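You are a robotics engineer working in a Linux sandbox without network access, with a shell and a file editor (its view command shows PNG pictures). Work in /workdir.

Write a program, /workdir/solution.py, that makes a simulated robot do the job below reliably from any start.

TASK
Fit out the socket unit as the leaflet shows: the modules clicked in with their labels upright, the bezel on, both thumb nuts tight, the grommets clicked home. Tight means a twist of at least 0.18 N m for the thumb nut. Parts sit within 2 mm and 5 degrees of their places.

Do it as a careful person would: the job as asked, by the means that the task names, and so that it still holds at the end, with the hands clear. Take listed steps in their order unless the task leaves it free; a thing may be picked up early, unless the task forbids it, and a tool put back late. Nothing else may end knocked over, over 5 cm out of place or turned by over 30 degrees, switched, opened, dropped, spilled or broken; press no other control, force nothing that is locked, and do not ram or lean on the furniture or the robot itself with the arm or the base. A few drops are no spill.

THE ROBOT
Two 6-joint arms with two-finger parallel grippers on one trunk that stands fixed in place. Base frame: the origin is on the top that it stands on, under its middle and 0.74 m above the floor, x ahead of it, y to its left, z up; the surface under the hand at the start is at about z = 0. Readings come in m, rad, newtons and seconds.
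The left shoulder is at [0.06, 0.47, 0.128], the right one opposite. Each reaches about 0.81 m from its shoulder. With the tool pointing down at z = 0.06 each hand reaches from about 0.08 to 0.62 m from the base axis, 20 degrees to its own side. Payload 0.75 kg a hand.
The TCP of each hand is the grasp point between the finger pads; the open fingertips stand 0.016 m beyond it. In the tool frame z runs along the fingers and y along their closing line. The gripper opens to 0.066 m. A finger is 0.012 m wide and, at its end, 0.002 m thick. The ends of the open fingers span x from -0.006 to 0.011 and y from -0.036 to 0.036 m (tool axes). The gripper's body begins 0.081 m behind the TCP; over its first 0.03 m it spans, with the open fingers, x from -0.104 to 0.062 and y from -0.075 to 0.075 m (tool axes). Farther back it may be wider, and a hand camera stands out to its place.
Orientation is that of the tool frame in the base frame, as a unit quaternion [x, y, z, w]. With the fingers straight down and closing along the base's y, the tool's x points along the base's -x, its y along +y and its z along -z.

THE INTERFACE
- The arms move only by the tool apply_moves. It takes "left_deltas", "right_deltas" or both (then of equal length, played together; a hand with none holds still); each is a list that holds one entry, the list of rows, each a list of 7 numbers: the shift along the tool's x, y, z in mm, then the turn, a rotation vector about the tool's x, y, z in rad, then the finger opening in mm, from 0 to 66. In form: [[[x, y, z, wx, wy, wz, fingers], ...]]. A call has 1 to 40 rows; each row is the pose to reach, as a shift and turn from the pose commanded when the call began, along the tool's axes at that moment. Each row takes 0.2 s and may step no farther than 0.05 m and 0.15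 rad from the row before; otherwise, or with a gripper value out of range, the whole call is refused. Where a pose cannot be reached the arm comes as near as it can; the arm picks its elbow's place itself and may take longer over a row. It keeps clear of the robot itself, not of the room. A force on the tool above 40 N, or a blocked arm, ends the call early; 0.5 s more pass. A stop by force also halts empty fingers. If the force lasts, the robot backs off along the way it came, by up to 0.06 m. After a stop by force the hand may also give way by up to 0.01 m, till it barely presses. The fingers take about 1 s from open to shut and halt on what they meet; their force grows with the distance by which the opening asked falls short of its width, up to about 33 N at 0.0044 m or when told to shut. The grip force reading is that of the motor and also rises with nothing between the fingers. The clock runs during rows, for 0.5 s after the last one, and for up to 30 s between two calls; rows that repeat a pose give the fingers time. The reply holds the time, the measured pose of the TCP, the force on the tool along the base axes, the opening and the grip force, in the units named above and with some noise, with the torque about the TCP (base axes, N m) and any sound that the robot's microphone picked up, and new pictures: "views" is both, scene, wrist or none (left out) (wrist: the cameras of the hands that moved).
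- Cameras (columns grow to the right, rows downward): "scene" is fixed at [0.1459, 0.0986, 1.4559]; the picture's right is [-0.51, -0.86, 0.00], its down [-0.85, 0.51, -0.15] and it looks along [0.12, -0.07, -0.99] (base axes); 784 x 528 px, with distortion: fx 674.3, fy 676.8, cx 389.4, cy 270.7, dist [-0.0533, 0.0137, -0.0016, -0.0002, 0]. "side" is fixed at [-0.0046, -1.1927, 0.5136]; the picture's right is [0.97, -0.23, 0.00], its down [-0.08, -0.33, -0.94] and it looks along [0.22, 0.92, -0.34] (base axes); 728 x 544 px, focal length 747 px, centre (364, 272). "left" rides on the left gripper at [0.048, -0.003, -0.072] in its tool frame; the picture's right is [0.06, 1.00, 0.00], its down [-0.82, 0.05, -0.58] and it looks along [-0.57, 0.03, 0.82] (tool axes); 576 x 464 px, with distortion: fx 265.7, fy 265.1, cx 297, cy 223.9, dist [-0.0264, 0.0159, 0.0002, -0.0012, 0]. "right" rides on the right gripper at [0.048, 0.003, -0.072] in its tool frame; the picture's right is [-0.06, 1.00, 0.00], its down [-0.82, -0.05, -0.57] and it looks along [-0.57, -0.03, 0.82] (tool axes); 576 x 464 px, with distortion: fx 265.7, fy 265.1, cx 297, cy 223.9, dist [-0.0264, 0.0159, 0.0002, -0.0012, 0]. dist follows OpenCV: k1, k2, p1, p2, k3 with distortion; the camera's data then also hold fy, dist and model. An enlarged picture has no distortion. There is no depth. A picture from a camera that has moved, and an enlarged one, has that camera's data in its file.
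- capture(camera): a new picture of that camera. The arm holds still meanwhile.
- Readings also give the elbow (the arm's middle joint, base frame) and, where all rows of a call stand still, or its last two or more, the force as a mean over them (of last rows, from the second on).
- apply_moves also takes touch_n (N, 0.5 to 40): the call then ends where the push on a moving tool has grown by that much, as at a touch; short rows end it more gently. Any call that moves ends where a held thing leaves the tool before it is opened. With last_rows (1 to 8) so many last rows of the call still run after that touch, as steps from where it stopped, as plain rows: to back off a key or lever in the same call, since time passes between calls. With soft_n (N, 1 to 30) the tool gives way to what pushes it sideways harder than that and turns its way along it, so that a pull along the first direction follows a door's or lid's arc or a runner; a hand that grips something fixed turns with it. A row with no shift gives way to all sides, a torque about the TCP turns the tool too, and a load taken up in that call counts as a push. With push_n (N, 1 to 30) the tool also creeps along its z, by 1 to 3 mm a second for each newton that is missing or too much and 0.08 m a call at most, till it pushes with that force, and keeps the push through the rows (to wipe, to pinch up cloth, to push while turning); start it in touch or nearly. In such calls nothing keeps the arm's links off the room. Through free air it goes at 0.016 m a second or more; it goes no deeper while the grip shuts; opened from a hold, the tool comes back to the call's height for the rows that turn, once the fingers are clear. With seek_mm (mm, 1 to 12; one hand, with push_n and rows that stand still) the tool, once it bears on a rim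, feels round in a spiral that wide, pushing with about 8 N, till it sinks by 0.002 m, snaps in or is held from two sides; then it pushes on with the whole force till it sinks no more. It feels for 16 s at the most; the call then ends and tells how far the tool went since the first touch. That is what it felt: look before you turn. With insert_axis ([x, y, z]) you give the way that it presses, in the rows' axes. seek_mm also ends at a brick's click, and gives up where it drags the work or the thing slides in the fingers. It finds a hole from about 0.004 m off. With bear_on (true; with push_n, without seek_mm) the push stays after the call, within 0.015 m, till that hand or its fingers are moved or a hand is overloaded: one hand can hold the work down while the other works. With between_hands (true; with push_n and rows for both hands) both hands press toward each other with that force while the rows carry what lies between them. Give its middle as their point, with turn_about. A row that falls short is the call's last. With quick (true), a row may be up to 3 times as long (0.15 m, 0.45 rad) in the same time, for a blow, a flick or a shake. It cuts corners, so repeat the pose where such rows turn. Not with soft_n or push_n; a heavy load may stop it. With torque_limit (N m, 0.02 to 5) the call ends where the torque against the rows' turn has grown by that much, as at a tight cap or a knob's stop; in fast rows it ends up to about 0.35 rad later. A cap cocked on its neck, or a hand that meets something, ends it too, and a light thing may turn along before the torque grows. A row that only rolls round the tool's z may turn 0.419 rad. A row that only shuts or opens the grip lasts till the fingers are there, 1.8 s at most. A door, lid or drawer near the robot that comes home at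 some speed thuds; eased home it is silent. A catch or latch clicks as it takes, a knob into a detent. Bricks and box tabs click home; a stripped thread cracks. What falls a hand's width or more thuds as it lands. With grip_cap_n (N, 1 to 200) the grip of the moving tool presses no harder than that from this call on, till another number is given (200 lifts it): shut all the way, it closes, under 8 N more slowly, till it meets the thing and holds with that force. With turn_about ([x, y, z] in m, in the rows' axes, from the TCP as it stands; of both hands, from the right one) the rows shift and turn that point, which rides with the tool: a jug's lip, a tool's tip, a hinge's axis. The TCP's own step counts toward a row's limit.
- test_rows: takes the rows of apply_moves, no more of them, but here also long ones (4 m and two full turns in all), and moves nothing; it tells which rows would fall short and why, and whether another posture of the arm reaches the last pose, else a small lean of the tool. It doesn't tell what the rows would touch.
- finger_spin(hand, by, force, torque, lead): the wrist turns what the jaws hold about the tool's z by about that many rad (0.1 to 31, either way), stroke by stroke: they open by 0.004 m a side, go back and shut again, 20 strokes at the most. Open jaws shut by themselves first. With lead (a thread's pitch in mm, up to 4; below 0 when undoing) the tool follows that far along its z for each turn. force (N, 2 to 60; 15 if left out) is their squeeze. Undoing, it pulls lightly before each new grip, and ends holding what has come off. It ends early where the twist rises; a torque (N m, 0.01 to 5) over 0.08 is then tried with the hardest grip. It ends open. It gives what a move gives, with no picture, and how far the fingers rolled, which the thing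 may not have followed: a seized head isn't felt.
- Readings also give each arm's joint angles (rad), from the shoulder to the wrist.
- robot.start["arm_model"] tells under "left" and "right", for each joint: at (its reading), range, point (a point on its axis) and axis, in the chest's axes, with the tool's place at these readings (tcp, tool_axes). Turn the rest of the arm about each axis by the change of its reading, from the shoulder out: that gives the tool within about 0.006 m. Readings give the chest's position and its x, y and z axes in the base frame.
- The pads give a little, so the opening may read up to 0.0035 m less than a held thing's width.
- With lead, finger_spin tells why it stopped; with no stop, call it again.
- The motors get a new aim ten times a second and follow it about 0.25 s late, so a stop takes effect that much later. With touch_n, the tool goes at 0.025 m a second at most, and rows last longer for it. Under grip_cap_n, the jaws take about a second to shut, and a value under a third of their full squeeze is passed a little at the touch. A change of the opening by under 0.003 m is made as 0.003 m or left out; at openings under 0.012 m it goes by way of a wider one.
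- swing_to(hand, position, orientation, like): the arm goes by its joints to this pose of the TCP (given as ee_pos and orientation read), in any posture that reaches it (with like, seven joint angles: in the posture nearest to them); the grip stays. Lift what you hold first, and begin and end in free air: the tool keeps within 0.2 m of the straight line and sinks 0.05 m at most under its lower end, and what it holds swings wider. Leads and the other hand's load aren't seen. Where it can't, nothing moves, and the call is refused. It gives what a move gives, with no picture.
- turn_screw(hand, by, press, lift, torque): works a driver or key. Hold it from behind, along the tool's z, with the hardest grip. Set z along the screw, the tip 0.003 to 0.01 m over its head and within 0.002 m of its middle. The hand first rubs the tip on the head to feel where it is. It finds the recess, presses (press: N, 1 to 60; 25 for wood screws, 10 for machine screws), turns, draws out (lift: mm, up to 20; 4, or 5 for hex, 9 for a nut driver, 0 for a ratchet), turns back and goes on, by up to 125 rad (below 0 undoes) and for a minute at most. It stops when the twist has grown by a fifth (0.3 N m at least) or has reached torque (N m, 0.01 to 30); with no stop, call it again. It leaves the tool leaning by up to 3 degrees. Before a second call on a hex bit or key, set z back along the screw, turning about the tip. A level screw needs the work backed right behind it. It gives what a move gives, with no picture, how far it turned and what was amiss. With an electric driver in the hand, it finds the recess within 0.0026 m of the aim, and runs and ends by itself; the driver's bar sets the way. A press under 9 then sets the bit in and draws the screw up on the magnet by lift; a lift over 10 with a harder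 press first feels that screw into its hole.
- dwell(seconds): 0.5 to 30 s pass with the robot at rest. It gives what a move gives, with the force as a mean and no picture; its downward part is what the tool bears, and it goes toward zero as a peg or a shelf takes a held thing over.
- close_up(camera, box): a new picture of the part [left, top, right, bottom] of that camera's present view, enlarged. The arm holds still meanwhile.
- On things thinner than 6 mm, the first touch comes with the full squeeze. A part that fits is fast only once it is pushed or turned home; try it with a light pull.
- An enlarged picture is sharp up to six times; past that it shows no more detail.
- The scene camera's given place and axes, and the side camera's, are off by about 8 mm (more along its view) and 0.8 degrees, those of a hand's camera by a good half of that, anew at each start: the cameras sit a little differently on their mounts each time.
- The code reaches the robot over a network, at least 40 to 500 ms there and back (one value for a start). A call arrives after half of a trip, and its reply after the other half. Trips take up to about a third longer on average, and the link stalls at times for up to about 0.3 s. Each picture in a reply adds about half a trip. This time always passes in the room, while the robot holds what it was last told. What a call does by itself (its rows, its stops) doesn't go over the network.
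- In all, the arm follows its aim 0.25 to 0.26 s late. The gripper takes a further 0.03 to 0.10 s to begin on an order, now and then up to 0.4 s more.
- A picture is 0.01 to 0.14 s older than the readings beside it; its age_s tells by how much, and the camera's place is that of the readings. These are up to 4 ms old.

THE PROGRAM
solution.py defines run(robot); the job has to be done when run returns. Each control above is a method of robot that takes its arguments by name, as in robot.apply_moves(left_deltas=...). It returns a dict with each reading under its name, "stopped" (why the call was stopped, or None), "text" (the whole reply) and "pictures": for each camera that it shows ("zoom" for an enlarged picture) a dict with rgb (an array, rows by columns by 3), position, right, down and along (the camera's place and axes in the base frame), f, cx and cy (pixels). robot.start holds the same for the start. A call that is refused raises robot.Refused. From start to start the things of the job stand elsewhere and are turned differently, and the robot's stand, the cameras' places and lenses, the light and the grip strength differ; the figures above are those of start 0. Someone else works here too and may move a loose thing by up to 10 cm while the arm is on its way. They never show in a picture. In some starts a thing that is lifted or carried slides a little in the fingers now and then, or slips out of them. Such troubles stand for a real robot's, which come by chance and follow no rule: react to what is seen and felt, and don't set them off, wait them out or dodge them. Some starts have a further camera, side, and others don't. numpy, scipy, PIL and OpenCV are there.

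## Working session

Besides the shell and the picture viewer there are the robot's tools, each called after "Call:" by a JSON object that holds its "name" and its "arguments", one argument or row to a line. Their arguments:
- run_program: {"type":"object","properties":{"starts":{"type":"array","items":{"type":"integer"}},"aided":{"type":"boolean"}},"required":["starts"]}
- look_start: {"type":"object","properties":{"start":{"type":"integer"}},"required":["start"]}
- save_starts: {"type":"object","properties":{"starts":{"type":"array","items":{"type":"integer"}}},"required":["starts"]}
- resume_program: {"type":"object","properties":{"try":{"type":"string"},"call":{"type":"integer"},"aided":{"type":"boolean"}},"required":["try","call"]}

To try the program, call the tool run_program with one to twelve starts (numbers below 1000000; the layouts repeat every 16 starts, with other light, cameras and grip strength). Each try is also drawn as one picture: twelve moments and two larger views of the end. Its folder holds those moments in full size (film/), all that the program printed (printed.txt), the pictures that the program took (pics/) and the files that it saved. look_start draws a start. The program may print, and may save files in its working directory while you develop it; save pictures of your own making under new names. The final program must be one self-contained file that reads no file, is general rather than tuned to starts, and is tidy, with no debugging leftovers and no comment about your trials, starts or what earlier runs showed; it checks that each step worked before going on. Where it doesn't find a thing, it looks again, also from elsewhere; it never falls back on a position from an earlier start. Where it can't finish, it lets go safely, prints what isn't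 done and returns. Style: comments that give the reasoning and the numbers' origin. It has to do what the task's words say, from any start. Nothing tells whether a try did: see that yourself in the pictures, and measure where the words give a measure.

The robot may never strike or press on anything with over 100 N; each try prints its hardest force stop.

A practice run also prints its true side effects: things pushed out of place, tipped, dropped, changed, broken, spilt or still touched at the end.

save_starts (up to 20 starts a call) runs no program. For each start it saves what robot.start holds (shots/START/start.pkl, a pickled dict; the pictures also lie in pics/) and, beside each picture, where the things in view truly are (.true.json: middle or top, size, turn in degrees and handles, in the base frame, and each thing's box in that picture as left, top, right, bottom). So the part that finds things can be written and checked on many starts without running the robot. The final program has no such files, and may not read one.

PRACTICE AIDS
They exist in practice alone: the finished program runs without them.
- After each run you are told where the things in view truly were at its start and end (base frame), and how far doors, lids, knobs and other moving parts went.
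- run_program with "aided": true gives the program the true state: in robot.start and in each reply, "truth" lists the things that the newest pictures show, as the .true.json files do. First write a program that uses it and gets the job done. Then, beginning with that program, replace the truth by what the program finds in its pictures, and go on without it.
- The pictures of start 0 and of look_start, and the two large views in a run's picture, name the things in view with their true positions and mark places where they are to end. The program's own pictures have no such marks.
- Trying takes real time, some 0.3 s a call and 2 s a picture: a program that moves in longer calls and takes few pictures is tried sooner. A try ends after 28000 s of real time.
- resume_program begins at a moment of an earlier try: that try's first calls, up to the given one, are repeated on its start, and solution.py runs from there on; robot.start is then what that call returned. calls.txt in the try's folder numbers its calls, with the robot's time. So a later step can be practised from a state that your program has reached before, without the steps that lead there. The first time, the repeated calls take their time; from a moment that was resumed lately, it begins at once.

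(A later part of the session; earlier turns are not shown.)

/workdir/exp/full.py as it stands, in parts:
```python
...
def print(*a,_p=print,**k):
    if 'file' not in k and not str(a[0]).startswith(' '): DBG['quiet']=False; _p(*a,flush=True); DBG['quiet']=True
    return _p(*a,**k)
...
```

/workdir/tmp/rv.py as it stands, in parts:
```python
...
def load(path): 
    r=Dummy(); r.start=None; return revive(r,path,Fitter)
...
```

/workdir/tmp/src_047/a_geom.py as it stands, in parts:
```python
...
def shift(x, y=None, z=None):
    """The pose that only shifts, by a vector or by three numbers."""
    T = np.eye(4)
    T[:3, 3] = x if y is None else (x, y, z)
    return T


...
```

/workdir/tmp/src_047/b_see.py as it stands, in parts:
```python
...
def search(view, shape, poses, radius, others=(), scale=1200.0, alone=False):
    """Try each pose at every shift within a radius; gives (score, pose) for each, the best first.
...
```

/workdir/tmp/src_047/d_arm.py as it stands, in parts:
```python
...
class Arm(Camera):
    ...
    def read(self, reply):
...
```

Call:
{"name": "run_program", "arguments": {
  "starts": [92,93,94,95,96,97,98,99,100,101,102,103]
}}

```text
start 92: the program ran to its end; ended at 275 s after 103 calls; force stops 0; side effects: none; picture: runs/047_start92/film.png
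truly, at the start (base frame, m): socket unit housing middle [0.194, -0.152, 0.033], turned -103.0 degrees; bezel middle [0.456, -0.09, 0.019], turned -89.0 degrees; mains socket module middle [0.139, 0.244, 0.02], turned -151.0 degrees; mains socket module middle [0.304, 0.076, 0.02], turned -57.0 degrees; switch module middle [0.509, 0.221, 0.02], turned 163.0 degrees; charging module middle [0.151, -0.338, 0.011], turned 88.0 degrees; laptop module middle [0.325, -0.047, 0.011], turned 176.0 degrees; video module middle [0.349, 0.161, 0.011], turned 13.0 degrees; network module middle [0.259, -0.49, 0.011], turned -52.0 degrees; network module middle [0.422, -0.36, 0.011], turned -94.0 degrees; audio module middle [0.387, -0.479, 0.011], turned 159.0 degrees; thumb nut middle [0.34, -0.12, 0.007], turned -96.0 degrees; cable grommet middle [0.322, 0.303, 0.014], turned 84.0 degrees; thumb nut middle [0.433, -0.277, 0.007], turned -117.0 degrees; cable grommet middle [0.19, 0.049, 0.014], turned -48.0 degrees; bezel rest middle [0.456, -0.09, 0.007], turned -89.0 degrees
truly, at the end (base frame, m): socket unit housing middle [0.194, -0.152, 0.033], turned -103.0 degrees; bezel middle [0.456, -0.09, 0.019], turned -89.0 degrees; mains socket module middle [0.139, 0.244, 0.02], turned -151.0 degrees; mains socket module middle [0.304, 0.076, 0.02], turned -57.0 degrees; switch module middle [0.509, 0.221, 0.02], turned 163.0 degrees; charging module middle [0.151, -0.338, 0.011], turned 88.0 degrees; laptop module middle [0.325, -0.047, 0.011], turned 176.0 degrees; video module middle [0.349, 0.161, 0.011], turned 13.0 degrees; network module middle [0.259, -0.49, 0.011], turned -52.0 degrees; network module middle [0.422, -0.36, 0.011], turned -94.0 degrees;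 audio module middle [0.387, -0.479, 0.011], turned 159.0 degrees; thumb nut middle [0.34, -0.12, 0.007], turned -96.0 degrees; cable grommet middle [0.322, 0.303, 0.014], turned 84.0 degrees; thumb nut middle [0.433, -0.277, 0.007], turned -117.0 degrees; cable grommet middle [0.19, 0.049, 0.014], turned -48.0 degrees
Giving up: the left arm was stopped: stopped in row 3 (left hand): the arm was blocked (upper arm on something outside); the commanded pose is now the measured one.
Not done: first mains module, second mains module, switch module, charging module, laptop module, video module, blue network module, yellow network module, audio module, bezel, first thumb nut, second thumb nut, first grommet, second grommet.

start 93: the program ran to its end; ended at 1831 s after 1108 calls; force stops 0; side effects: none; picture: runs/047_start93/film.png
truly, at the start (base frame, m): socket unit housing middle [0.207, -0.019, 0.033], turned -60.0 degrees; bezel middle [0.434, -0.063, 0.019], turned -87.0 degrees; mains socket module middle [0.398, 0.272, 0.02], turned -3.0 degrees; mains socket module middle [0.142, 0.309, 0.02], turned 79.0 degrees; switch module middle [0.135, 0.185, 0.02], turned -40.0 degrees; charging module middle [0.411, -0.363, 0.011], turned 91.0 degrees; laptop module middle [0.34, -0.317, 0.011], turned -16.0 degrees; video module middle [0.3, 0.182, 0.011], turned 112.0 degrees; network module middle [0.313, -0.238, 0.011], turned 49.0 degrees; network module middle [0.112, -0.204, 0.011], turned -141.0 degrees; audio module middle [0.194, -0.327, 0.011], turned 155.0 degrees; thumb nut middle [0.454, -0.422, 0.007], turned 97.0 degrees; cable grommet middle [0.51, 0.115, 0.014], turned 3.0 degrees; thumb nut middle [0.458, -0.236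, 0.007], turned 123.0 degrees; cable grommet middle [0.346, 0.398, 0.014], turned 112.0 degrees; bezel rest middle [0.434, -0.063, 0.007], turned -87.0 degrees
truly, at the end (base frame, m): socket unit housing middle [0.206, -0.02, 0.033], turned -59.0 degrees; bezel middle [0.206, -0.021, 0.05], turned -59.0 degrees; mains socket module middle [0.227, -0.008, 0.035], turned -59.0 degrees; mains socket module middle [0.203, 0.031, 0.035], turned 121.0 degrees; switch module middle [0.25, -0.048, 0.035], turned -59.0 degrees; charging module middle [0.157, 0.017, 0.035], turned -59.0 degrees; laptop module middle [0.169, -0.003, 0.035], turned -59.0 degrees; video module middle [0.18, -0.022, 0.035], turned -59.0 degrees; network module middle [0.192, -0.042, 0.035], turned -59.0 degrees; network module middle [0.204, -0.062, 0.035], turned -60.0 degrees; audio module middle [0.216, -0.082, 0.035], turned -59.0 degrees; thumb nut middle [0.129, 0.05, 0.061], turned 116.0 degrees; cable grommet middle [0.178, 0.079, 0.049], turned -125.0 degrees; thumb nut middle [0.231, -0.122, 0.061], turned 86.0 degrees; cable grommet middle [0.28, -0.093, 0.049], turned -146.0 degrees
The socket unit is fitted out.

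start 94: the program ran to its end; ended at 2162 s after 1365 calls; force stops 0; side effects: none; picture: runs/047_start94/film.png
truly, at the start (base frame, m): socket unit housing middle [0.129, 0.07, 0.033], turned -90.0 degrees; bezel middle [0.336, -0.047, 0.019], turned -92.0 degrees; mains socket module middle [0.52, 0.244, 0.02], turned -46.0 degrees; mains socket module middle [0.255, 0.374, 0.02], turned 8.0 degrees; switch module middle [0.364, 0.201, 0.02], turned -3.0 degrees; charging module middle [0.131, -0.199, 0.011], turned -126.0 degrees; laptop module middle [0.452, -0.187, 0.011], turned -170.0 degrees; video module middle [0.435, 0.225, 0.011], turned -162.0 degrees; network module middle [0.35, -0.241, 0.011], turned 132.0 degrees; network module middle [0.235, -0.228, 0.011], turned 13.0 degrees; audio module middle [0.307, -0.328, 0.011], turned -43.0 degrees; thumb nut middle [0.138, -0.335, 0.007], turned -106.0 degrees; cable grommet middle [0.253, 0.153, 0.014], turned -54.0 degrees; thumb nut middle [0.092, -0.105, 0.007], turned -128.0 degrees; cable grommet middle [0.251, 0.226, 0.014], turned -101.0 degrees; bezel rest middle [0.336, -0.047, 0.007], turned -92.0 degrees
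truly, at the end (base frame, m): socket unit housing middle [0.129, 0.07, 0.033], turned -90.0 degrees; bezel middle [0.128, 0.07, 0.05], turned -90.0 degrees; mains socket module middle [0.153, 0.069, 0.035], turned 90.0 degrees; mains socket module middle [0.153, 0.115, 0.035], turned -91.0 degrees; switch module middle [0.152, 0.023, 0.035], turned -91.0 degrees; charging module middle [0.106, 0.127, 0.035], turned -90.0 degrees; laptop module middle [0.106, 0.104, 0.035], turned -90.0 degrees; video module middle [0.106, 0.081, 0.035], turned -91.0 degrees; network module middle [0.106, 0.058, 0.035], turned -90.0 degrees; network module middle [0.106, 0.035, 0.035], turned -90.0 degrees; audio module middle [0.105, 0.012, 0.035], turned -90.0 degrees; thumb nut middle [0.097, -0.03, 0.061], turned -51.0 degrees; cable grommet middle [0.156, 0.169, 0.049], turned -86.0 degrees; thumb nut middle [0.099, 0.17, 0.061], turned 149.0 degrees; cable grommet middle [0.154, -0.031, 0.049], turned -128.0 degrees
Trying anew: the right arm fell short of its goal.
The socket unit is fitted out.

start 95: the program ran to its end; ended at 1910 s after 1088 calls; force stops 0; side effects: none; picture: runs/047_start95/film.png
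truly, at the start (base frame, m): socket unit housing middle [0.175, 0.0, 0.033], turned -90.0 degrees; bezel middle [0.343, 0.025, 0.019], turned -98.0 degrees; mains socket module middle [0.038, 0.175, 0.02], turned 151.0 degrees; mains socket module middle [0.219, 0.311, 0.02], turned 94.0 degrees; switch module middle [0.382, 0.273, 0.02], turned 157.0 degrees; charging module middle [0.314, -0.269, 0.011], turned 22.0 degrees; laptop module middle [0.38, -0.191, 0.011], turned 157.0 degrees; video module middle [0.286, 0.297, 0.011], turned -161.0 degrees; network module middle [0.076, -0.337, 0.011], turned -69.0 degrees; network module middle [0.231, -0.352, 0.011], turned 138.0 degrees; audio module middle [0.144, -0.243, 0.011], turned -100.0 degrees; thumb nut middle [0.077, -0.104, 0.007], turned -77.0 degrees; cable grommet middle [0.213, 0.223, 0.014], turned -112.0 degrees; thumb nut middle [0.41, -0.273, 0.007], turned -17.0 degrees; cable grommet middle [0.424, 0.373, 0.014], turned 114.0 degrees; bezel rest middle [0.343, 0.025, 0.007], turned -98.0 degrees
truly, at the end (base frame, m): socket unit housing middle [0.175, 0.0, 0.033], turned -90.0 degrees; bezel middle [0.175, 0.0, 0.05], turned -90.0 degrees; mains socket module middle [0.198, 0.046, 0.035], turned 90.0 degrees; mains socket module middle [0.198, 0.0, 0.035], turned 90.0 degrees; switch module middle [0.198, -0.046, 0.035], turned -90.0 degrees; charging module middle [0.151, 0.058, 0.035], turned -90.0 degrees; laptop module middle [0.151, 0.035, 0.035], turned -90.0 degrees; video module middle [0.151, 0.012, 0.035], turned -90.0 degrees; network module middle [0.151, -0.011, 0.035], turned -90.0 degrees; network module middle [0.151, -0.034, 0.035], turned -90.0 degrees; audio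 module middle [0.151, -0.057, 0.035], turned -90.0 degrees; thumb nut middle [0.144, 0.1, 0.061], turned -43.0 degrees; cable grommet middle [0.201, -0.1, 0.049], turned -106.0 degrees; thumb nut middle [0.144, -0.1, 0.061], turned -96.0 degrees; cable grommet middle [0.201, 0.1, 0.049], turned 54.0 degrees; trunking carton middle [0.57, -0.43, 0.055], turned -88.0 degrees
Trying anew: the second mains module isn't where it was.
Trying anew: the left arm fell short of its goal.
The socket unit is fitted out.

start 96: the program ran to its end; ended at 1812 s after 1085 calls; force stops 0; side effects: none; picture: runs/047_start96/film.png
truly, at the start (base frame, m): socket unit housing middle [0.206, -0.048, 0.033], turned 140.0 degrees; bezel middle [0.458, 0.002, 0.019], turned -80.0 degrees; mains socket module middle [0.275, 0.257, 0.02], turned -133.0 degrees; mains socket module middle [0.38, 0.399, 0.02], turned -104.0 degrees; switch module middle [0.354, 0.245, 0.02], turned 59.0 degrees; charging module middle [0.387, -0.336, 0.011], turned -89.0 degrees; laptop module middle [0.476, -0.189, 0.011], turned 85.0 degrees; video module middle [0.458, 0.206, 0.011], turned -99.0 degrees; network module middle [0.241, -0.355, 0.011], turned 166.0 degrees; network module middle [0.248, -0.265, 0.011], turned -1.0 degrees; audio module middle [0.463, -0.319, 0.011], turned -67.0 degrees; thumb nut middle [0.127, -0.274, 0.007], turned 79.0 degrees; cable grommet middle [0.527, 0.295, 0.014], turned -19.0 degrees; thumb nut middle [0.42, -0.388, 0.007], turned 173.0 degrees; cable grommet middle [0.294, 0.121, 0.014], turned 79.0 degrees; bezel rest middle [0.458, 0.002, 0.007], turned -80.0 degrees
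truly, at the end (base frame, m): socket unit housing middle [0.206, -0.049, 0.033], turned 140.0 degrees; bezel middle [0.207, -0.048, 0.05], turned 140.0 degrees; mains socket module middle [0.226, -0.096, 0.035], turned 140.0 degrees; mains socket module middle [0.191, -0.067, 0.035], turned 140.0 degrees; switch module middle [0.156, -0.037, 0.035], turned 140.0 degrees; charging module middle [0.265, -0.068, 0.035], turned 140.0 degrees; laptop module middle [0.248, -0.053, 0.035], turned 140.0 degrees; video module middle [0.23, -0.038, 0.035], turned 140.0 degrees; network module middle [0.212, -0.023, 0.035], turned 140.0 degrees; network module middle [0.195, -0.009, 0.035], turned 140.0 degrees; audio module middle [0.177, 0.006, 0.035], turned 140.0 degrees; thumb nut middle [0.149, 0.039, 0.061], turned 30.0 degrees; cable grommet middle [0.113, -0.005, 0.049], turned -85.0 degrees; thumb nut middle [0.303, -0.089, 0.061], turned -167.0 degrees; cable grommet middle [0.266, -0.133, 0.049], turned 65.0 degrees
Trying anew: the right arm fell short of its goal.
The socket unit is fitted out.

start 97: the program ran to its end; ended at 2161 s after 1094 calls; force stops 0; side effects: none; picture: runs/047_start97/film.png
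truly, at the start (base frame, m): socket unit housing middle [0.235, -0.08, 0.033], turned -88.0 degrees; bezel middle [0.46, -0.16, 0.019], turned -79.0 degrees; mains socket module middle [0.368, 0.058, 0.02], turned 4.0 degrees; mains socket module middle [0.226, 0.126, 0.02], turned 81.0 degrees; switch module middle [0.34, 0.282, 0.02], turned -88.0 degrees; charging module middle [0.365, -0.526, 0.011], turned -54.0 degrees; laptop module middle [0.213, -0.352, 0.011], turned -91.0 degrees; video module middle [0.431, 0.142, 0.011], turned -37.0 degrees; network module middle [0.285, -0.279, 0.011], turned 37.0 degrees; network module middle [0.469, -0.47, 0.011], turned 169.0 degrees; audio module middle [0.098, -0.239, 0.011], turned 37.0 degrees; thumb nut middle [0.421, -0.351, 0.007], turned -179.0 degrees; cable grommet middle [0.454, 0.052, 0.014], turned 45.0 degrees; thumb nut middle [0.404, -0.449, 0.007], turned 90.0 degrees; cable grommet middle [0.541, 0.091, 0.014], turned 140.0 degrees; module carton middle [0.675, 0.33, 0.055], turned -93.0 degrees
truly, at the end (base frame, m): socket unit housing middle [0.235, -0.08, 0.033], turned -88.0 degrees; bezel middle [0.234, -0.08, 0.05], turned -88.0 degrees; mains socket module middle [0.257, -0.033, 0.035], turned -89.0 degrees; mains socket module middle [0.258, -0.079, 0.035], turned 92.0 degrees; switch module middle [0.26, -0.125, 0.035], turned -88.0 degrees; charging module middle [0.21, -0.023, 0.035], turned -88.0 degrees; laptop module middle [0.21, -0.046, 0.035], turned -88.0 degrees; video module middle [0.211, -0.069, 0.035], turned -88.0 degrees; network module middle [0.212, -0.092, 0.035], turned -88.0 degrees; network module middle [0.212, -0.115, 0.035], turned -88.0 degrees;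 audio module middle [0.213, -0.138, 0.035], turned -88.0 degrees; thumb nut middle [0.207, -0.181, 0.061], turned -130.0 degrees; cable grommet middle [0.258, 0.021, 0.049], turned 54.0 degrees; thumb nut middle [0.201, 0.019, 0.061], turned 86.0 degrees; cable grommet middle [0.264, -0.179, 0.049], turned 49.0 degrees
The socket unit is fitted out.

start 98: the program ran to its end; ended at 2092 s after 1122 calls; force stops 0; side effects: none; picture: runs/047_start98/film.png
truly, at the start (base frame, m): socket unit housing middle [0.164, 0.053, 0.033], turned 76.0 degrees; bezel middle [0.424, 0.091, 0.019], turned -93.0 degrees; mains socket module middle [0.47, 0.398, 0.02], turned -162.0 degrees; mains socket module middle [0.115, 0.269, 0.02], turned -70.0 degrees; switch module middle [0.343, 0.307, 0.02], turned -9.0 degrees; charging module middle [0.368, -0.133, 0.011], turned 59.0 degrees; laptop module middle [0.283, -0.128, 0.011], turned -156.0 degrees; video module middle [0.323, 0.383, 0.011], turned 155.0 degrees; network module middle [0.368, -0.232, 0.011], turned 144.0 degrees; network module middle [0.091, -0.287, 0.011], turned -86.0 degrees; audio module middle [0.089, -0.13, 0.011], turned 22.0 degrees; thumb nut middle [0.281, -0.266, 0.007], turned 41.0 degrees; cable grommet middle [0.493, 0.284, 0.014], turned -70.0 degrees; thumb nut middle [0.337, -0.336, 0.007], turned -133.0 degrees; cable grommet middle [0.273, 0.3, 0.014], turned -32.0 degrees; bezel rest middle [0.424, 0.091, 0.007], turned -93.0 degrees
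truly, at the end (base frame, m): socket unit housing middle [0.164, 0.053, 0.033], turned 76.0 degrees; bezel middle [0.165, 0.053, 0.05], turned 76.0 degrees; mains socket module middle [0.141, 0.059, 0.035], turned 76.0 degrees; mains socket module middle [0.13, 0.014, 0.035], turned -104.0 degrees; switch module middle [0.152, 0.104, 0.035], turned 75.0 degrees; charging module middle [0.173, -0.008, 0.035], turned 76.0 degrees; laptop module middle [0.178, 0.014, 0.035], turned 76.0 degrees; video module middle [0.184, 0.037, 0.035], turned 76.0 degrees; network module middle [0.189, 0.059, 0.035], turned 76.0 degrees; network module middle [0.195, 0.081, 0.035], turned 76.0 degrees; audio module middle [0.201, 0.103, 0.035], turned 76.0 degrees; thumb nut middle [0.17, -0.051, 0.061], turned 13.0 degrees; cable grommet middle [0.114, -0.037, 0.049], turned -178.0 degrees; thumb nut middle [0.218, 0.143, 0.061], turned -134.0 degrees; cable grommet middle [0.163, 0.157, 0.049], turned -64.0 degrees
Trying anew: the bezel has caught on its way in.
The socket unit is fitted out.

start 99: the program ran to its end; ended at 1989 s after 1064 calls; force stops 0; side effects: none; picture: runs/047_start99/film.png
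truly, at the start (base frame, m): socket unit housing middle [0.176, -0.068, 0.033], turned -88.0 degrees; bezel middle [0.443, 0.035, 0.019], turned -82.0 degrees; mains socket module middle [0.377, 0.246, 0.02], turned 48.0 degrees; mains socket module middle [0.133, 0.144, 0.02], turned 52.0 degrees; switch module middle [0.203, 0.386, 0.02], turned -108.0 degrees; charging module middle [0.472, -0.408, 0.011], turned -67.0 degrees; laptop module middle [0.402, -0.168, 0.011], turned 78.0 degrees; video module middle [0.136, 0.256, 0.011], turned 6.0 degrees; network module middle [0.486, -0.242, 0.011], turned 99.0 degrees; network module middle [0.374, -0.31, 0.011], turned 103.0 degrees; audio module middle [0.273, -0.366, 0.011], turned -167.0 degrees; thumb nut middle [0.328, -0.148, 0.007], turned -82.0 degrees; cable grommet middle [0.295, 0.135, 0.014], turned 7.0 degrees; thumb nut middle [0.337, -0.222, 0.007], turned -56.0 degrees; cable grommet middle [0.511, 0.336, 0.014], turned -96.0 degrees; bezel rest middle [0.443, 0.035, 0.007], turned -82.0 degrees
truly, at the end (base frame, m): socket unit housing middle [0.176, -0.068, 0.033], turned -88.0 degrees; bezel middle [0.176, -0.068, 0.05], turned -88.0 degrees; mains socket module middle [0.2, -0.067, 0.035], turned 92.0 degrees; mains socket module middle [0.198, -0.022, 0.035], turned 92.0 degrees; switch module middle [0.201, -0.113, 0.035], turned -88.0 degrees; charging module middle [0.15, -0.012, 0.035], turned -88.0 degrees; laptop module middle [0.151, -0.035, 0.035], turned -88.0 degrees; video module middle [0.152, -0.058, 0.035], turned -88.0 degrees; network module middle [0.153, -0.081, 0.035], turned -88.0 degrees; network module middle [0.154, -0.104, 0.035], turned -88.0 degrees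; audio module middle [0.155, -0.127, 0.035], turned -88.0 degrees; thumb nut middle [0.141, 0.03, 0.061], turned -93.0 degrees; cable grommet middle [0.198, 0.033, 0.049], turned 7.0 degrees; thumb nut middle [0.149, -0.169, 0.061], turned -92.0 degrees; cable grommet middle [0.206, -0.167, 0.049], turned 158.0 degrees
The socket unit is fitted out.

start 100: the program ran to its end; ended at 1797 s after 1113 calls; force stops 0; side effects: none; picture: runs/047_start100/film.png
truly, at the start (base frame, m): socket unit housing middle [0.128, 0.05, 0.033], turned -90.0 degrees; bezel middle [0.406, -0.023, 0.019], turned -83.0 degrees; mains socket module middle [0.056, 0.238, 0.02], turned 152.0 degrees; mains socket module middle [0.244, 0.345, 0.02], turned -175.0 degrees; switch module middle [0.474, 0.185, 0.02], turned 70.0 degrees; charging module middle [0.28, -0.159, 0.011], turned 87.0 degrees; laptop module middle [0.428, -0.401, 0.011], turned 109.0 degrees; video module middle [0.358, 0.208, 0.011], turned -2.0 degrees; network module middle [0.159, -0.325, 0.011], turned -152.0 degrees; network module middle [0.274, 0.049, 0.011], turned 90.0 degrees; audio module middle [0.318, -0.259, 0.011], turned -51.0 degrees; thumb nut middle [0.466, -0.264, 0.007], turned -158.0 degrees; cable grommet middle [0.443, 0.365, 0.014], turned -153.0 degrees; thumb nut middle [0.175, -0.131, 0.007], turned -161.0 degrees; cable grommet middle [0.366, 0.269, 0.014], turned -97.0 degrees; bezel rest middle [0.406, -0.023, 0.007], turned -83.0 degrees
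truly, at the end (base frame, m): socket unit housing middle [0.128, 0.05, 0.033], turned -90.0 degrees; bezel middle [0.129, 0.051, 0.05], turned -90.0 degrees; mains socket module middle [0.151, 0.096, 0.035], turned 90.0 degrees; mains socket module middle [0.152, 0.05, 0.035], turned 90.0 degrees; switch module middle [0.152, 0.004, 0.035], turned -90.0 degrees; charging module middle [0.104, 0.107, 0.035], turned -89.0 degrees; laptop module middle [0.104, 0.084, 0.035], turned -89.0 degrees; video module middle [0.104, 0.061, 0.035], turned -90.0 degrees; network module middle [0.105, 0.038, 0.035], turned -90.0 degrees; network module middle [0.105, 0.015, 0.035], turned -90.0 degrees; audio module middle [0.105, -0.008, 0.035], turned -90.0 degrees; thumb nut middle [0.098, -0.05, 0.061], turned 174.0 degrees; cable grommet middle [0.153, 0.15, 0.049], turned 155.0 degrees; thumb nut middle [0.096, 0.15, 0.061], turned -77.0 degrees; cable grommet middle [0.155, -0.05, 0.049], turned -160.0 degrees
Trying anew: the left arm fell short of its goal.
The socket unit is fitted out.

start 101: the program ran to its end; ended at 1889 s after 1145 calls; force stops 0; side effects: none; picture: runs/047_start101/film.png
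truly, at the start (base frame, m): socket unit housing middle [0.171, -0.148, 0.033], turned 85.0 degrees; bezel middle [0.456, -0.051, 0.019], turned -89.0 degrees; mains socket module middle [0.462, 0.365, 0.02], turned 78.0 degrees; mains socket module middle [0.227, 0.238, 0.02], turned -173.0 degrees; switch module middle [0.207, 0.084, 0.02], turned -44.0 degrees; charging module middle [0.301, -0.266, 0.011], turned 26.0 degrees; laptop module middle [0.174, -0.351, 0.011], turned -137.0 degrees; video module middle [0.451, 0.183, 0.011], turned 171.0 degrees; network module middle [0.55, -0.228, 0.011], turned -53.0 degrees; network module middle [0.318, -0.156, 0.011], turned -144.0 degrees; audio module middle [0.309, -0.021, 0.011], turned 100.0 degrees; thumb nut middle [0.352, -0.42, 0.007], turned -24.0 degrees; cable grommet middle [0.316, 0.039, 0.014], turned 52.0 degrees; thumb nut middle [0.51, -0.307, 0.007], turned -19.0 degrees; cable grommet middle [0.294, 0.125, 0.014], turned -3.0 degrees; bezel rest middle [0.456, -0.051, 0.007], turned -89.0 degrees
truly, at the end (base frame, m): socket unit housing middle [0.171, -0.149, 0.033], turned 85.0 degrees; bezel middle [0.17, -0.149, 0.05], turned 85.0 degrees; mains socket module middle [0.147, -0.147, 0.035], turned -95.0 degrees; mains socket module middle [0.143, -0.193, 0.035], turned 85.0 degrees; switch module middle [0.151, -0.101, 0.035], turned 86.0 degrees; charging module middle [0.189, -0.208, 0.035], turned 85.0 degrees; laptop module middle [0.191, -0.185, 0.035], turned 85.0 degrees; video module middle [0.193, -0.162, 0.035], turned 85.0 degrees; network module middle [0.195, -0.139, 0.035], turned 85.0 degrees; network module middle [0.197, -0.116, 0.035], turned 85.0 degrees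; audio module middle [0.199, -0.093, 0.035], turned 85.0 degrees; thumb nut middle [0.193, -0.251, 0.061], turned -48.0 degrees; cable grommet middle [0.136, -0.246, 0.049], turned -22.0 degrees; thumb nut middle [0.21, -0.052, 0.061], turned -6.0 degrees; cable grommet middle [0.153, -0.047, 0.049], turned -49.0 degrees
Trying anew: the first thumb nut has caught on its way in.
The socket unit is fitted out.

start 102: the program ran to its end; ended at 1868 s after 1101 calls; force stops 0; side effects: none; picture: runs/047_start102/film.png
truly, at the start (base frame, m): socket unit housing middle [0.195, 0.004, 0.033], turned -109.0 degrees; bezel middle [0.428, 0.084, 0.019], turned -92.0 degrees; mains socket module middle [0.2, 0.31, 0.02], turned -123.0 degrees; mains socket module middle [0.291, 0.321, 0.02], turned -24.0 degrees; switch module middle [0.289, 0.209, 0.02], turned 120.0 degrees; charging module middle [0.149, -0.316, 0.011], turned -72.0 degrees; laptop module middle [0.177, -0.215, 0.011], turned -115.0 degrees; video module middle [0.048, 0.119, 0.011], turned 104.0 degrees; network module middle [0.369, -0.122, 0.011], turned 61.0 degrees; network module middle [0.31, -0.326, 0.011], turned -142.0 degrees; audio module middle [0.49, -0.099, 0.011], turned -84.0 degrees; thumb nut middle [0.251, -0.186, 0.007], turned 72.0 degrees; cable grommet middle [0.395, 0.261, 0.014], turned -150.0 degrees; thumb nut middle [0.375, -0.225, 0.007], turned 137.0 degrees; cable grommet middle [0.29, 0.459, 0.014], turned 29.0 degrees; bezel rest middle [0.428, 0.084, 0.007], turned -92.0 degrees
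truly, at the end (base frame, m): socket unit housing middle [0.194, 0.005, 0.033], turned -109.0 degrees; bezel middle [0.194, 0.006, 0.05], turned -109.0 degrees; mains socket module middle [0.231, 0.041, 0.035], turned -109.0 degrees; mains socket module middle [0.216, -0.003, 0.035], turned -109.0 degrees; switch module middle [0.201, -0.046, 0.035], turned -109.0 degrees; charging module middle [0.191, 0.067, 0.035], turned -109.0 degrees; laptop module middle [0.183, 0.045, 0.035], turned -109.0 degrees; video module middle [0.176, 0.024, 0.035], turned -109.0 degrees; network module middle [0.168, 0.002, 0.035], turned -109.0 degrees; network module middle [0.161, -0.02, 0.035], turned -109.0 degrees; audio module middle [0.153, -0.042, 0.035], turned -109.0 degrees; thumb nut middle [0.198, 0.11, 0.061], turned 105.0 degrees; cable grommet middle [0.251, 0.091, 0.049], turned 178.0 degrees; thumb nut middle [0.132, -0.079, 0.061], turned 138.0 degrees; cable grommet middle [0.186, -0.098, 0.049], turned -59.0 degrees
The socket unit is fitted out.

start 103: the program ran to its end; ended at 2516 s after 1251 calls; force stops 1, the hardest at 40 N; side effects: none; picture: runs/047_start103/film.png
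truly, at the start (base frame, m): socket unit housing middle [0.147, 0.015, 0.033], turned 97.0 degrees; bezel middle [0.421, 0.04, 0.019], turned -87.0 degrees; mains socket module middle [0.332, 0.367, 0.02], turned 9.0 degrees; mains socket module middle [0.374, 0.273, 0.02], turned -129.0 degrees; switch module middle [0.236, 0.227, 0.02], turned -135.0 degrees; charging module middle [0.177, -0.257, 0.011], turned 67.0 degrees; laptop module middle [0.279, -0.06, 0.011], turned 34.0 degrees; video module middle [0.41, 0.398, 0.011], turned 19.0 degrees; network module middle [0.242, -0.328, 0.011], turned 96.0 degrees; network module middle [0.319, -0.246, 0.011], turned 81.0 degrees; audio module middle [0.393, -0.344, 0.011], turned -175.0 degrees; thumb nut middle [0.074, -0.171, 0.007], turned 62.0 degrees; cable grommet middle [0.12, 0.238, 0.014], turned -99.0 degrees; thumb nut middle [0.344, -0.131, 0.007], turned -105.0 degrees; cable grommet middle [0.137, 0.3, 0.014], turned 142.0 degrees; bezel rest middle [0.421, 0.04, 0.007], turned -87.0 degrees
truly, at the end (base frame, m): socket unit housing middle [0.147, 0.015, 0.033], turned 97.0 degrees; bezel middle [0.147, 0.016, 0.05], turned 98.0 degrees; mains socket module middle [0.124, 0.012, 0.035], turned -83.0 degrees; mains socket module middle [0.13, -0.033, 0.035], turned 97.0 degrees; switch module middle [0.118, 0.058, 0.035], turned 97.0 degrees; charging module middle [0.178, -0.039, 0.035], turned 97.0 degrees; laptop module middle [0.175, -0.016, 0.035], turned 97.0 degrees; video module middle [0.172, 0.007, 0.035], turned 97.0 degrees; network module middle [0.169, 0.03, 0.035], turned 98.0 degrees; network module middle [0.166, 0.052, 0.035], turned 97.0 degrees; audio module middle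 [0.163, 0.075, 0.035], turned 97.0 degrees; thumb nut middle [0.191, -0.08, 0.061], turned 15.0 degrees; cable grommet middle [0.134, -0.087, 0.049], turned -86.0 degrees; thumb nut middle [0.165, 0.118, 0.061], turned 171.0 degrees; cable grommet middle [0.108, 0.111, 0.049], turned 119.0 degrees
Trying anew: the charging module isn't where it was.
Trying anew: the left arm was stopped: stopped in row 5 (left hand): the held thing left the tool; the commanded pose is now the measured one.
The socket unit is fitted out.
```

```bash
cd /workdir; cat runs/047_start92/out.txt | cut -c1-200; tail -22 runs/047_start92/calls.txt | cut -c1-220; ls runs/047_start92/film runs/047_start92/pics | tail -70 | tr '\n' ' '
```

```text
   calibration [0.42 0.61 0.88 1.75 2.08 1.25 1.65 0.81 1.18] [0.89 0.55 0.74 1.59 1.13 0.63 1.1  3.3  1.02]
    1 survey housing 0.77 [16.63 -6.18 -4.19 -0.17 -0.74  0.24]
    2 lying first mains module 0.71 [301.61  74.12  19.51]
    3 lying first mains module 0.48 [298.98  73.98  22.1 ]
    4 lying first mains module 0.45 [309.29  81.67  19.48]
    5 lying second mains module 0.77 [137.9  243.91  19.5 ]
    6 lying second mains module 0.46 [137.7  240.84  21.73]
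    7 lying switch module 0.70 [506.57 217.01  19.47]
    8 lying switch module 0.47 [505.49 214.77  21.97]
    9 lying switch module 0.46 [505.6  214.88  21.73]
    10 lying switch module 0.48 [508.55 218.18  19.48]
    11 lying charging module 0.61 [ 143.96 -339.43   10.59]
    12 lying charging module 0.53 [ 152.51 -339.62   21.99]
    13 lying laptop module 0.73 [320.65 -49.41  10.55]
    14 lying video module 0.74 [346.27 158.69  10.55]
    15 lying yellow network module 0.73 [ 414.88 -363.57   10.52]
    16 lying yellow network module 0.61 [ 403.57 -362.8    21.94]
    17 lying first thumb nut 0.72 [ 427.51 -280.56    7.  ]
    18 lying second thumb nut 0.70 [ 335.8  -122.67    7.  ]
    19 lying first grommet 0.77 [187.5   48.52  14.  ]
    20 lying first grommet 0.65 [190.26  53.55  14.  ]
    21 lying second grommet 0.75 [320.68 300.98  14.  ]
    22 lying second grommet 0.45 [320.32 298.81  16.9 ]
    23 lying second grommet 0.59 [325.29 309.48  14.  ]
Giving up: the left arm was stopped: stopped in row 3 (left hand): the arm was blocked (upper arm on something outside); the commanded pose is now the measured one.
Not done: first mains module, second mains module, switch module, charging module, laptop module, video module, blue network module, yellow network module, audio module, bezel, first thumb nut, second
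82 235.4 s close_up
83 236.1 s close_up
84 238.4 s close_up
85 240.4 s close_up
86 243.1 s close_up
87 244.9 s close_up
88 246.6 s close_up
89 248.4 s close_up
90 249.8 s close_up
91 251.4 s close_up
92 253.4 s close_up
93 255.1 s close_up
94 256.7 s close_up
95 258.3 s close_up
96 260.2 s close_up
97 261.1 s close_up
98 262.1 s close_up
99 263.5 s close_up
100 268.1 s apply_moves
101 269.5 s apply_moves
102 270.5 s swing_to
103 274.4 s apply_moves
033_zoom.json 033_zoom.png 039_zoom.json 039_zoom.png 043_zoom.json 043_zoom.png 047_zoom.json 047_zoom.png 053_zoom.json 053_zoom.png 064_right.json 064_right.png 071_right.json 071_right.png 076_zoom.json 076_zoom.png 079_zoom.json 079_zoom.png 084_zoom.json 084_zoom.png 088_zoom.json 088_zoom.png 093_zoom.json 093_zoom.png 098_zoom.json 098_zoom.png 101_zoom.json 101_zoom.png 105_zoom.json 105_zoom.png 106_scene.json 106_scene.png 107_scene.json 107_scene.png 108_zoom.json 108_zoom.png 109_zoom.json 109_zoom.png 110_zoom.json 110_zoom.png 111_zoom.json 111_zoom.png 112_zoom.json 112_zoom.png 113_zoom.json 113_zoom.png 115_zoom.json 115_zoom.png 116_zoom.json 116_zoom.png 117_zoom.json 117_zoom.png 118_zoom.json 118_zoom.png 119_zoom.json 119_zoom.png 120_zoom.json 120_zoom.png 121_zoom.json 121_zoom.png 122_zoom.json 122_zoom.png 124_zoom.json 124_zoom.png 125_zoom.json 125_zoom.png 126_zoom.json 126_zoom.png 127_zoom.json 127_zoom.png 
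```

View /workdir/runs/047_start92/film.png

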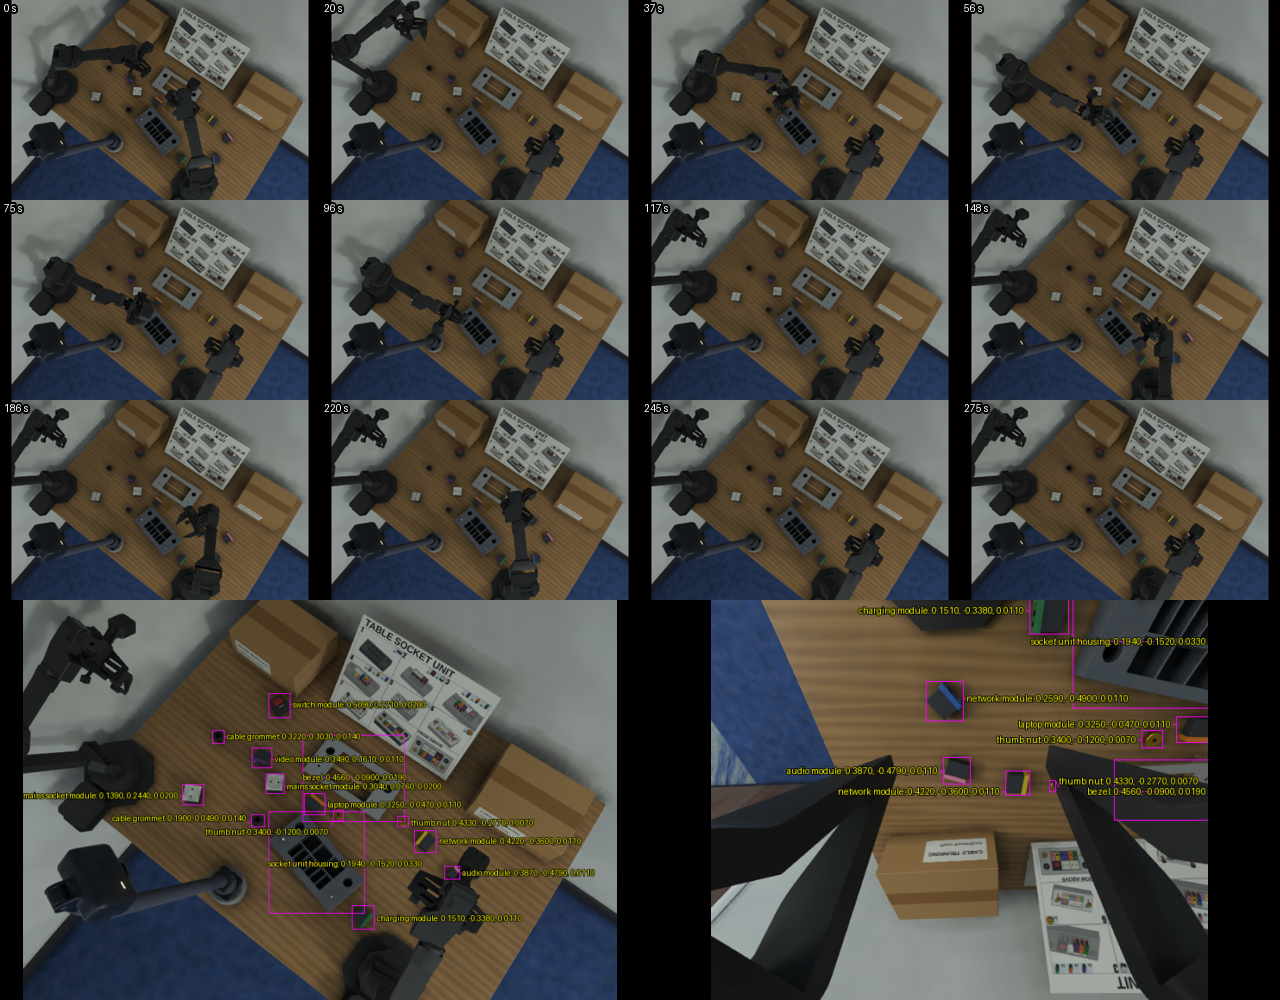

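```bash
cd /workdir; cat > tmp/el.py <<'E'
import pickle,glob,numpy as np,re
np.set_printoptions(precision=3,suppress=True,linewidth=200)
log=pickle.load(open('runs/047_start92/log.pkl','rb'))
for n,(name,k,r,dt) in list(enumerate(log))[-5:]:
    print(n,name,np.array(r['left_ee_pos']),np.array(r['left_elbow']),np.array(r['left_joint angles']),r['left_contact_force'],len(k.get('left_deltas',[[]])[0]),r['stopped'])
best={}
for f in sorted(glob.glob('runs/0[34]*/log.pkl')):
    lay=int(re.search(r'start(\d+)',f).group(1))%16
    try: log=pickle.load(open(f,'rb'))
    except Exception: continue
    for name,k,r,dt in log:
        if 'left_elbow' in r:
            b=best.setdefault(lay,[0,0,0]); b[0]=max(b[0],r['left_elbow'][1]); b[1]=min(b[1],r['right_elbow'][1]); b[2]=min(b[2],r['right_elbow'][0],r['left_elbow'][0])
        if r.get('stopped') and 'blocked' in r['stopped']: print(f,r['stopped'][:120])
for l in sorted(best): print(l,best[l])
E
timeout 300 python tmp/el.py; for s in 94 95 96 100; do grep -B4 -A2 "fell short" runs/047_start$s/out.txt | cut -c1-160; echo; done
```

```text
   proud [ 0.78 -0.8   0.78 -0.77]
== first thumb nut True call 853 t=1508 wall=974 cpu=118
    233 measure second thumb nut 0.76 [ 2.02 -0.77  0.46  0.04 -0.02 -0.  ]
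   face second thumb nut 0.0 1.0
Trying anew: the right arm fell short of its goal.
    234 measure second thumb nut 0.77 [ 0.04 -0.48  0.23 -0.   -0.01 -8.01]
   face second thumb nut 0.0 1.0

   grip 0.0323 0.0339
    257 inspect 0.78 [ 0.81 -0.25  1.42 -0.21 -0.33  0.04]
second grommet left 4 12 None
    258 measure_housing housing 0.75 [ 0.47  0.46 -2.81  0.07 -0.08  0.28]
Trying anew: the left arm fell short of its goal.
second grommet left 4 12 None
    259 measure_housing housing 0.76 [-0.34 -0.32  0.19 -0.09  0.08  0.02]

    246 proud 0.75 [-0.23 -0.18  1.32  0.18  0.28 -0.  ]
    247 proud 0.75 [-0.23 -0.16 -4.07  0.19  0.29 -0.  ]
   proud [0.75 1.32 0.75 1.43]
== second thumb nut True call 984 t=1657 wall=1066 cpu=123
Trying anew: the right arm fell short of its goal.
    248 measure first grommet 0.80 [ 0.75 -0.19 -0.24 -0.04  0.02 -7.99]
   face first grommet 0.0 1.0

   press left 25 [ 0.46 -0.09 -0.91  5.45 -0.55 -2.16] [ 0.8 -6.4 32.8] 
== blue network module True call 552 t=926 wall=655 cpu=90
    154 measure yellow network module 0.73 [ 1.02  0.61 -1.99  0.01  0.09  0.32]
   grip 0.0437 0.0448
Trying anew: the left arm fell short of its goal.
yellow network module left 23 -62 [0.25 0.15 0.04]
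    155 inspect 0.81 [ 5.12  0.22  1.01  0.39  6.38 -0.17]
Traceback (most recent call last):
  File "/workdir/tmp/el.py", line 5, in <module>
    print(n,name,np.array(r['left_ee_pos']),np.array(r['left_elbow']),np.array(r['left_joint angles']),r['left_contact_force'],len(k.get('left_deltas',[[]])[0]),r['stopped'])
                          ~^^^^^^^^^^^^^^^
KeyError: 'left_ee_pos'
```

```bash
cd /workdir; sed -i 's/list(enumerate(log))\[-5:\]/list(enumerate(log))[-4:]/' tmp/el.py; timeout 300 python tmp/el.py
cat > tmp/fs.py <<'E'
import pickle,sys,re,numpy as np
exec(open('tmp/src_047/a_geom.py').read()); exec(open('tmp/src_047/c_kin.py').read())
np.set_printoptions(precision=3,suppress=True,linewidth=200)
def pose(r,a):
    T=shift(np.array(r[a+'_ee_pos'])); T[:3,:3]=Rotation.from_quat(r[a+'_orientation']).as_matrix(); return T
for s in sys.argv[1:]:
    log=pickle.load(open(s+'/log.pkl','rb')); print(s)
    last=None
    for n,(name,k,r,dt) in enumerate(log):
        if name=='swing_to' and n>3:
            a=k['hand']
            prev=[(i,x) for i,x in enumerate(log[:n]) if a+'_ee_pos' in x[2]][-4:]
            if any('seek_mm' in x[1] or 'torque_limit' in x[1] for i,x in prev): continue
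            for i,(nm,kk,rr,_) in prev:
                rows=kk.get(a+'_deltas',[[]])[0]
                print('  ',i,a,nm,len(rows),np.array(rows[-1]) if rows else '',np.array(rr[a+'_ee_pos']),np.array(rr[a+'_joint angles'])[[0,1,3,4,5,6]],rr[a+'_contact_force'],' '.join(l for l in rr['text'].split('\n') if not re.match(r'(left|right)[_ ]|chest|t:',l))[:150])
            print()
E
timeout 100 python tmp/fs.py runs/047_start{94,95,96,100}
```

```text
99 apply_moves [0.229 0.348 0.292] [-0.003  0.515  0.424] [ 0.623 -0.454  0.     1.794  0.002  1.831  0.665] [4.5, 6.6, 3.5] 14 None
100 apply_moves [0.23  0.342 0.289] [0.001 0.515 0.425] [ 0.648 -0.442  0.     1.798  0.     1.817  0.71 ] [0.7, -1.2, -1.0] 14 stopped in row 3 (left hand): the arm was blocked (upper arm on something outside); the commanded pose is now the measured one
101 swing_to [0.23  0.343 0.289] [-0.     0.515  0.425] [ 0.646 -0.442  0.     1.798  0.     1.819  0.709] [-2.0, 1.6, -3.6] 0 None
102 apply_moves [0.205 0.454 0.33 ] [-0.065  0.484  0.407] [ 0.113 -0.62   0.     1.766  0.     2.004  0.108] [0.4, -1.7, -5.0] 15 None
runs/047_start92/log.pkl stopped in row 3 (left hand): the arm was blocked (upper arm on something outside); the commanded pose is now the measur
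0 [0.52, -0.555, -0.0662]
1 [0.4939, -0.5561, -0.0671]
2 [0.621, -0.5641, -0.071]
3 [0.5382, -0.544, -0.0641]
4 [0.573, -0.615, -0.0851]
5 [0.523, -0.6569, -0.0702]
6 [0.5202, -0.5251, -0.0671]
7 [0.559, -0.5161, -0.0671]
8 [0.5388, -0.5189, -0.0682]
9 [0.535, -0.5271, -0.07]
10 [0.5851, -0.5121, -0.0668]
11 [0.5461, -0.525, -0.069]
12 [0.5151, -0.6248, -0.0672]
13 [0.5521, -0.5349, -0.0649]
14 [0.5949, -0.5739, -0.0691]
15 [0.5197, -0.5191, -0.0669]
runs/047_start94
   859 right dwell 0  [ 0.12  -0.324  0.078] [ 1.091 -0.585  2.62   0.079  1.082 -0.92 ] [0.4, -0.3, 4.2] 
   862 right apply_moves 3 [ 6.419 -4.943 22.107  0.013  0.005  0.01  42.   ] [ 0.125 -0.326  0.053] [ 1.065 -0.529  2.681  0.079  0.956 -0.953] [-0.3, 1.3, 3.8] 
   863 right apply_moves 4 [ 3.247 -1.319 32.022  0.006  0.007  0.017 42.   ] [ 0.126 -0.325  0.038] [ 1.07  -0.478  2.71   0.075  0.874 -0.935] [0.7, 0.8, 6.7] 
   864 right apply_moves 5 [ -6.144   0.016 -48.115   0.002  -0.014  -0.015  42.   ] [ 0.124 -0.328  0.079] [ 1.063 -0.597  2.623  0.075  1.093 -0.949] [-0.1, 0.5, -5.9] 

runs/047_start95
   1050 left dwell 0  [ 0.2   -0.094  0.128] [ 1.337  0.716  0.827 -0.028  1.4    0.216] [-3.1, 15.7, -3.7] 
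   1052 left apply_moves 2 [ 8.754  2.568 33.866 -0.001  0.019 -0.004  0.   ] [ 0.2   -0.094  0.097] [ 1.335  0.723  0.916 -0.023  1.309  0.216] [0.5, -3.1, 3.4] 
   1053 left apply_moves 1 [0. 0. 0. 0. 0. 0. 0.] [ 0.2   -0.094  0.097] [ 1.335  0.723  0.916 -0.023  1.307  0.216] [-0.9, 0.5, 2.7] 
   1054 left apply_moves 4 [ -8.38   -1.202 -37.269  -0.      0.012   0.005   0.   ] [ 0.2   -0.094  0.132] [ 1.333  0.75   0.749 -0.019  1.471  0.213] [-4.1, 17.9, -4.3] 

runs/047_start96
   986 right apply_moves 19 [-144.494  148.678   12.743   -0.035   -0.158   -0.332   47.9  ] [ 0.364 -0.312  0.313] [ 0.525 -0.126  1.438 -0.079  1.674  0.209] [-6.4, -3.8, -5.4] 
   987 right apply_moves 18 [-85.861 209.135  89.414  -0.094  -0.145  -0.327  47.9  ] [ 0.4   -0.085  0.231] [ 0.887  0.354  1.107 -0.103  1.4    0.241] [-7.8, -8.2, -4.5] 
   988 right apply_moves 18 [  5.985 248.336 131.956  -0.152  -0.139  -0.324  47.9  ] [0.284 0.132 0.094] [ 1.253  0.838  0.763 -0.138  1.134  0.283] [-4.9, -15.6, -0.8] 
   989 right apply_moves 4 [-16.237  -0.669 -33.125   0.003   0.012   0.006  47.9  ] [0.285 0.134 0.131] [ 1.253  0.862  0.595 -0.131  1.276  0.269] [-6.7, -19.0, -3.8] 

runs/047_start100
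   559 left apply_moves 1 [0. 0. 0. 0. 0. 0. 0.] [0.28  0.035 0.026] [ 1.169  0.941  0.808 -0.171  1.841 -0.398] [1.5, -2.5, 7.8] 
   560 left apply_moves 5 [ 31.703  -0.789 -70.429  -0.019  -0.044  -0.004   0.   ] [0.282 0.033 0.082] [ 1.166  0.92   0.66  -0.18   2.004 -0.433] [0.5, -0.1, -5.9] 
   561 left apply_moves 1 [0. 0. 0. 0. 0. 0. 0.] [0.282 0.033 0.083] [ 1.166  0.92   0.656 -0.18   2.005 -0.433] [0.3, -0.4, -5.6] 
   562 left apply_moves 6 [ 18.572  -0.797 -37.054   0.005   0.008   0.002   0.   ] [0.281 0.032 0.134] [ 1.166  0.939  0.443 -0.192  2.183 -0.468] [-5.3, 11.8, -5.2] 
```

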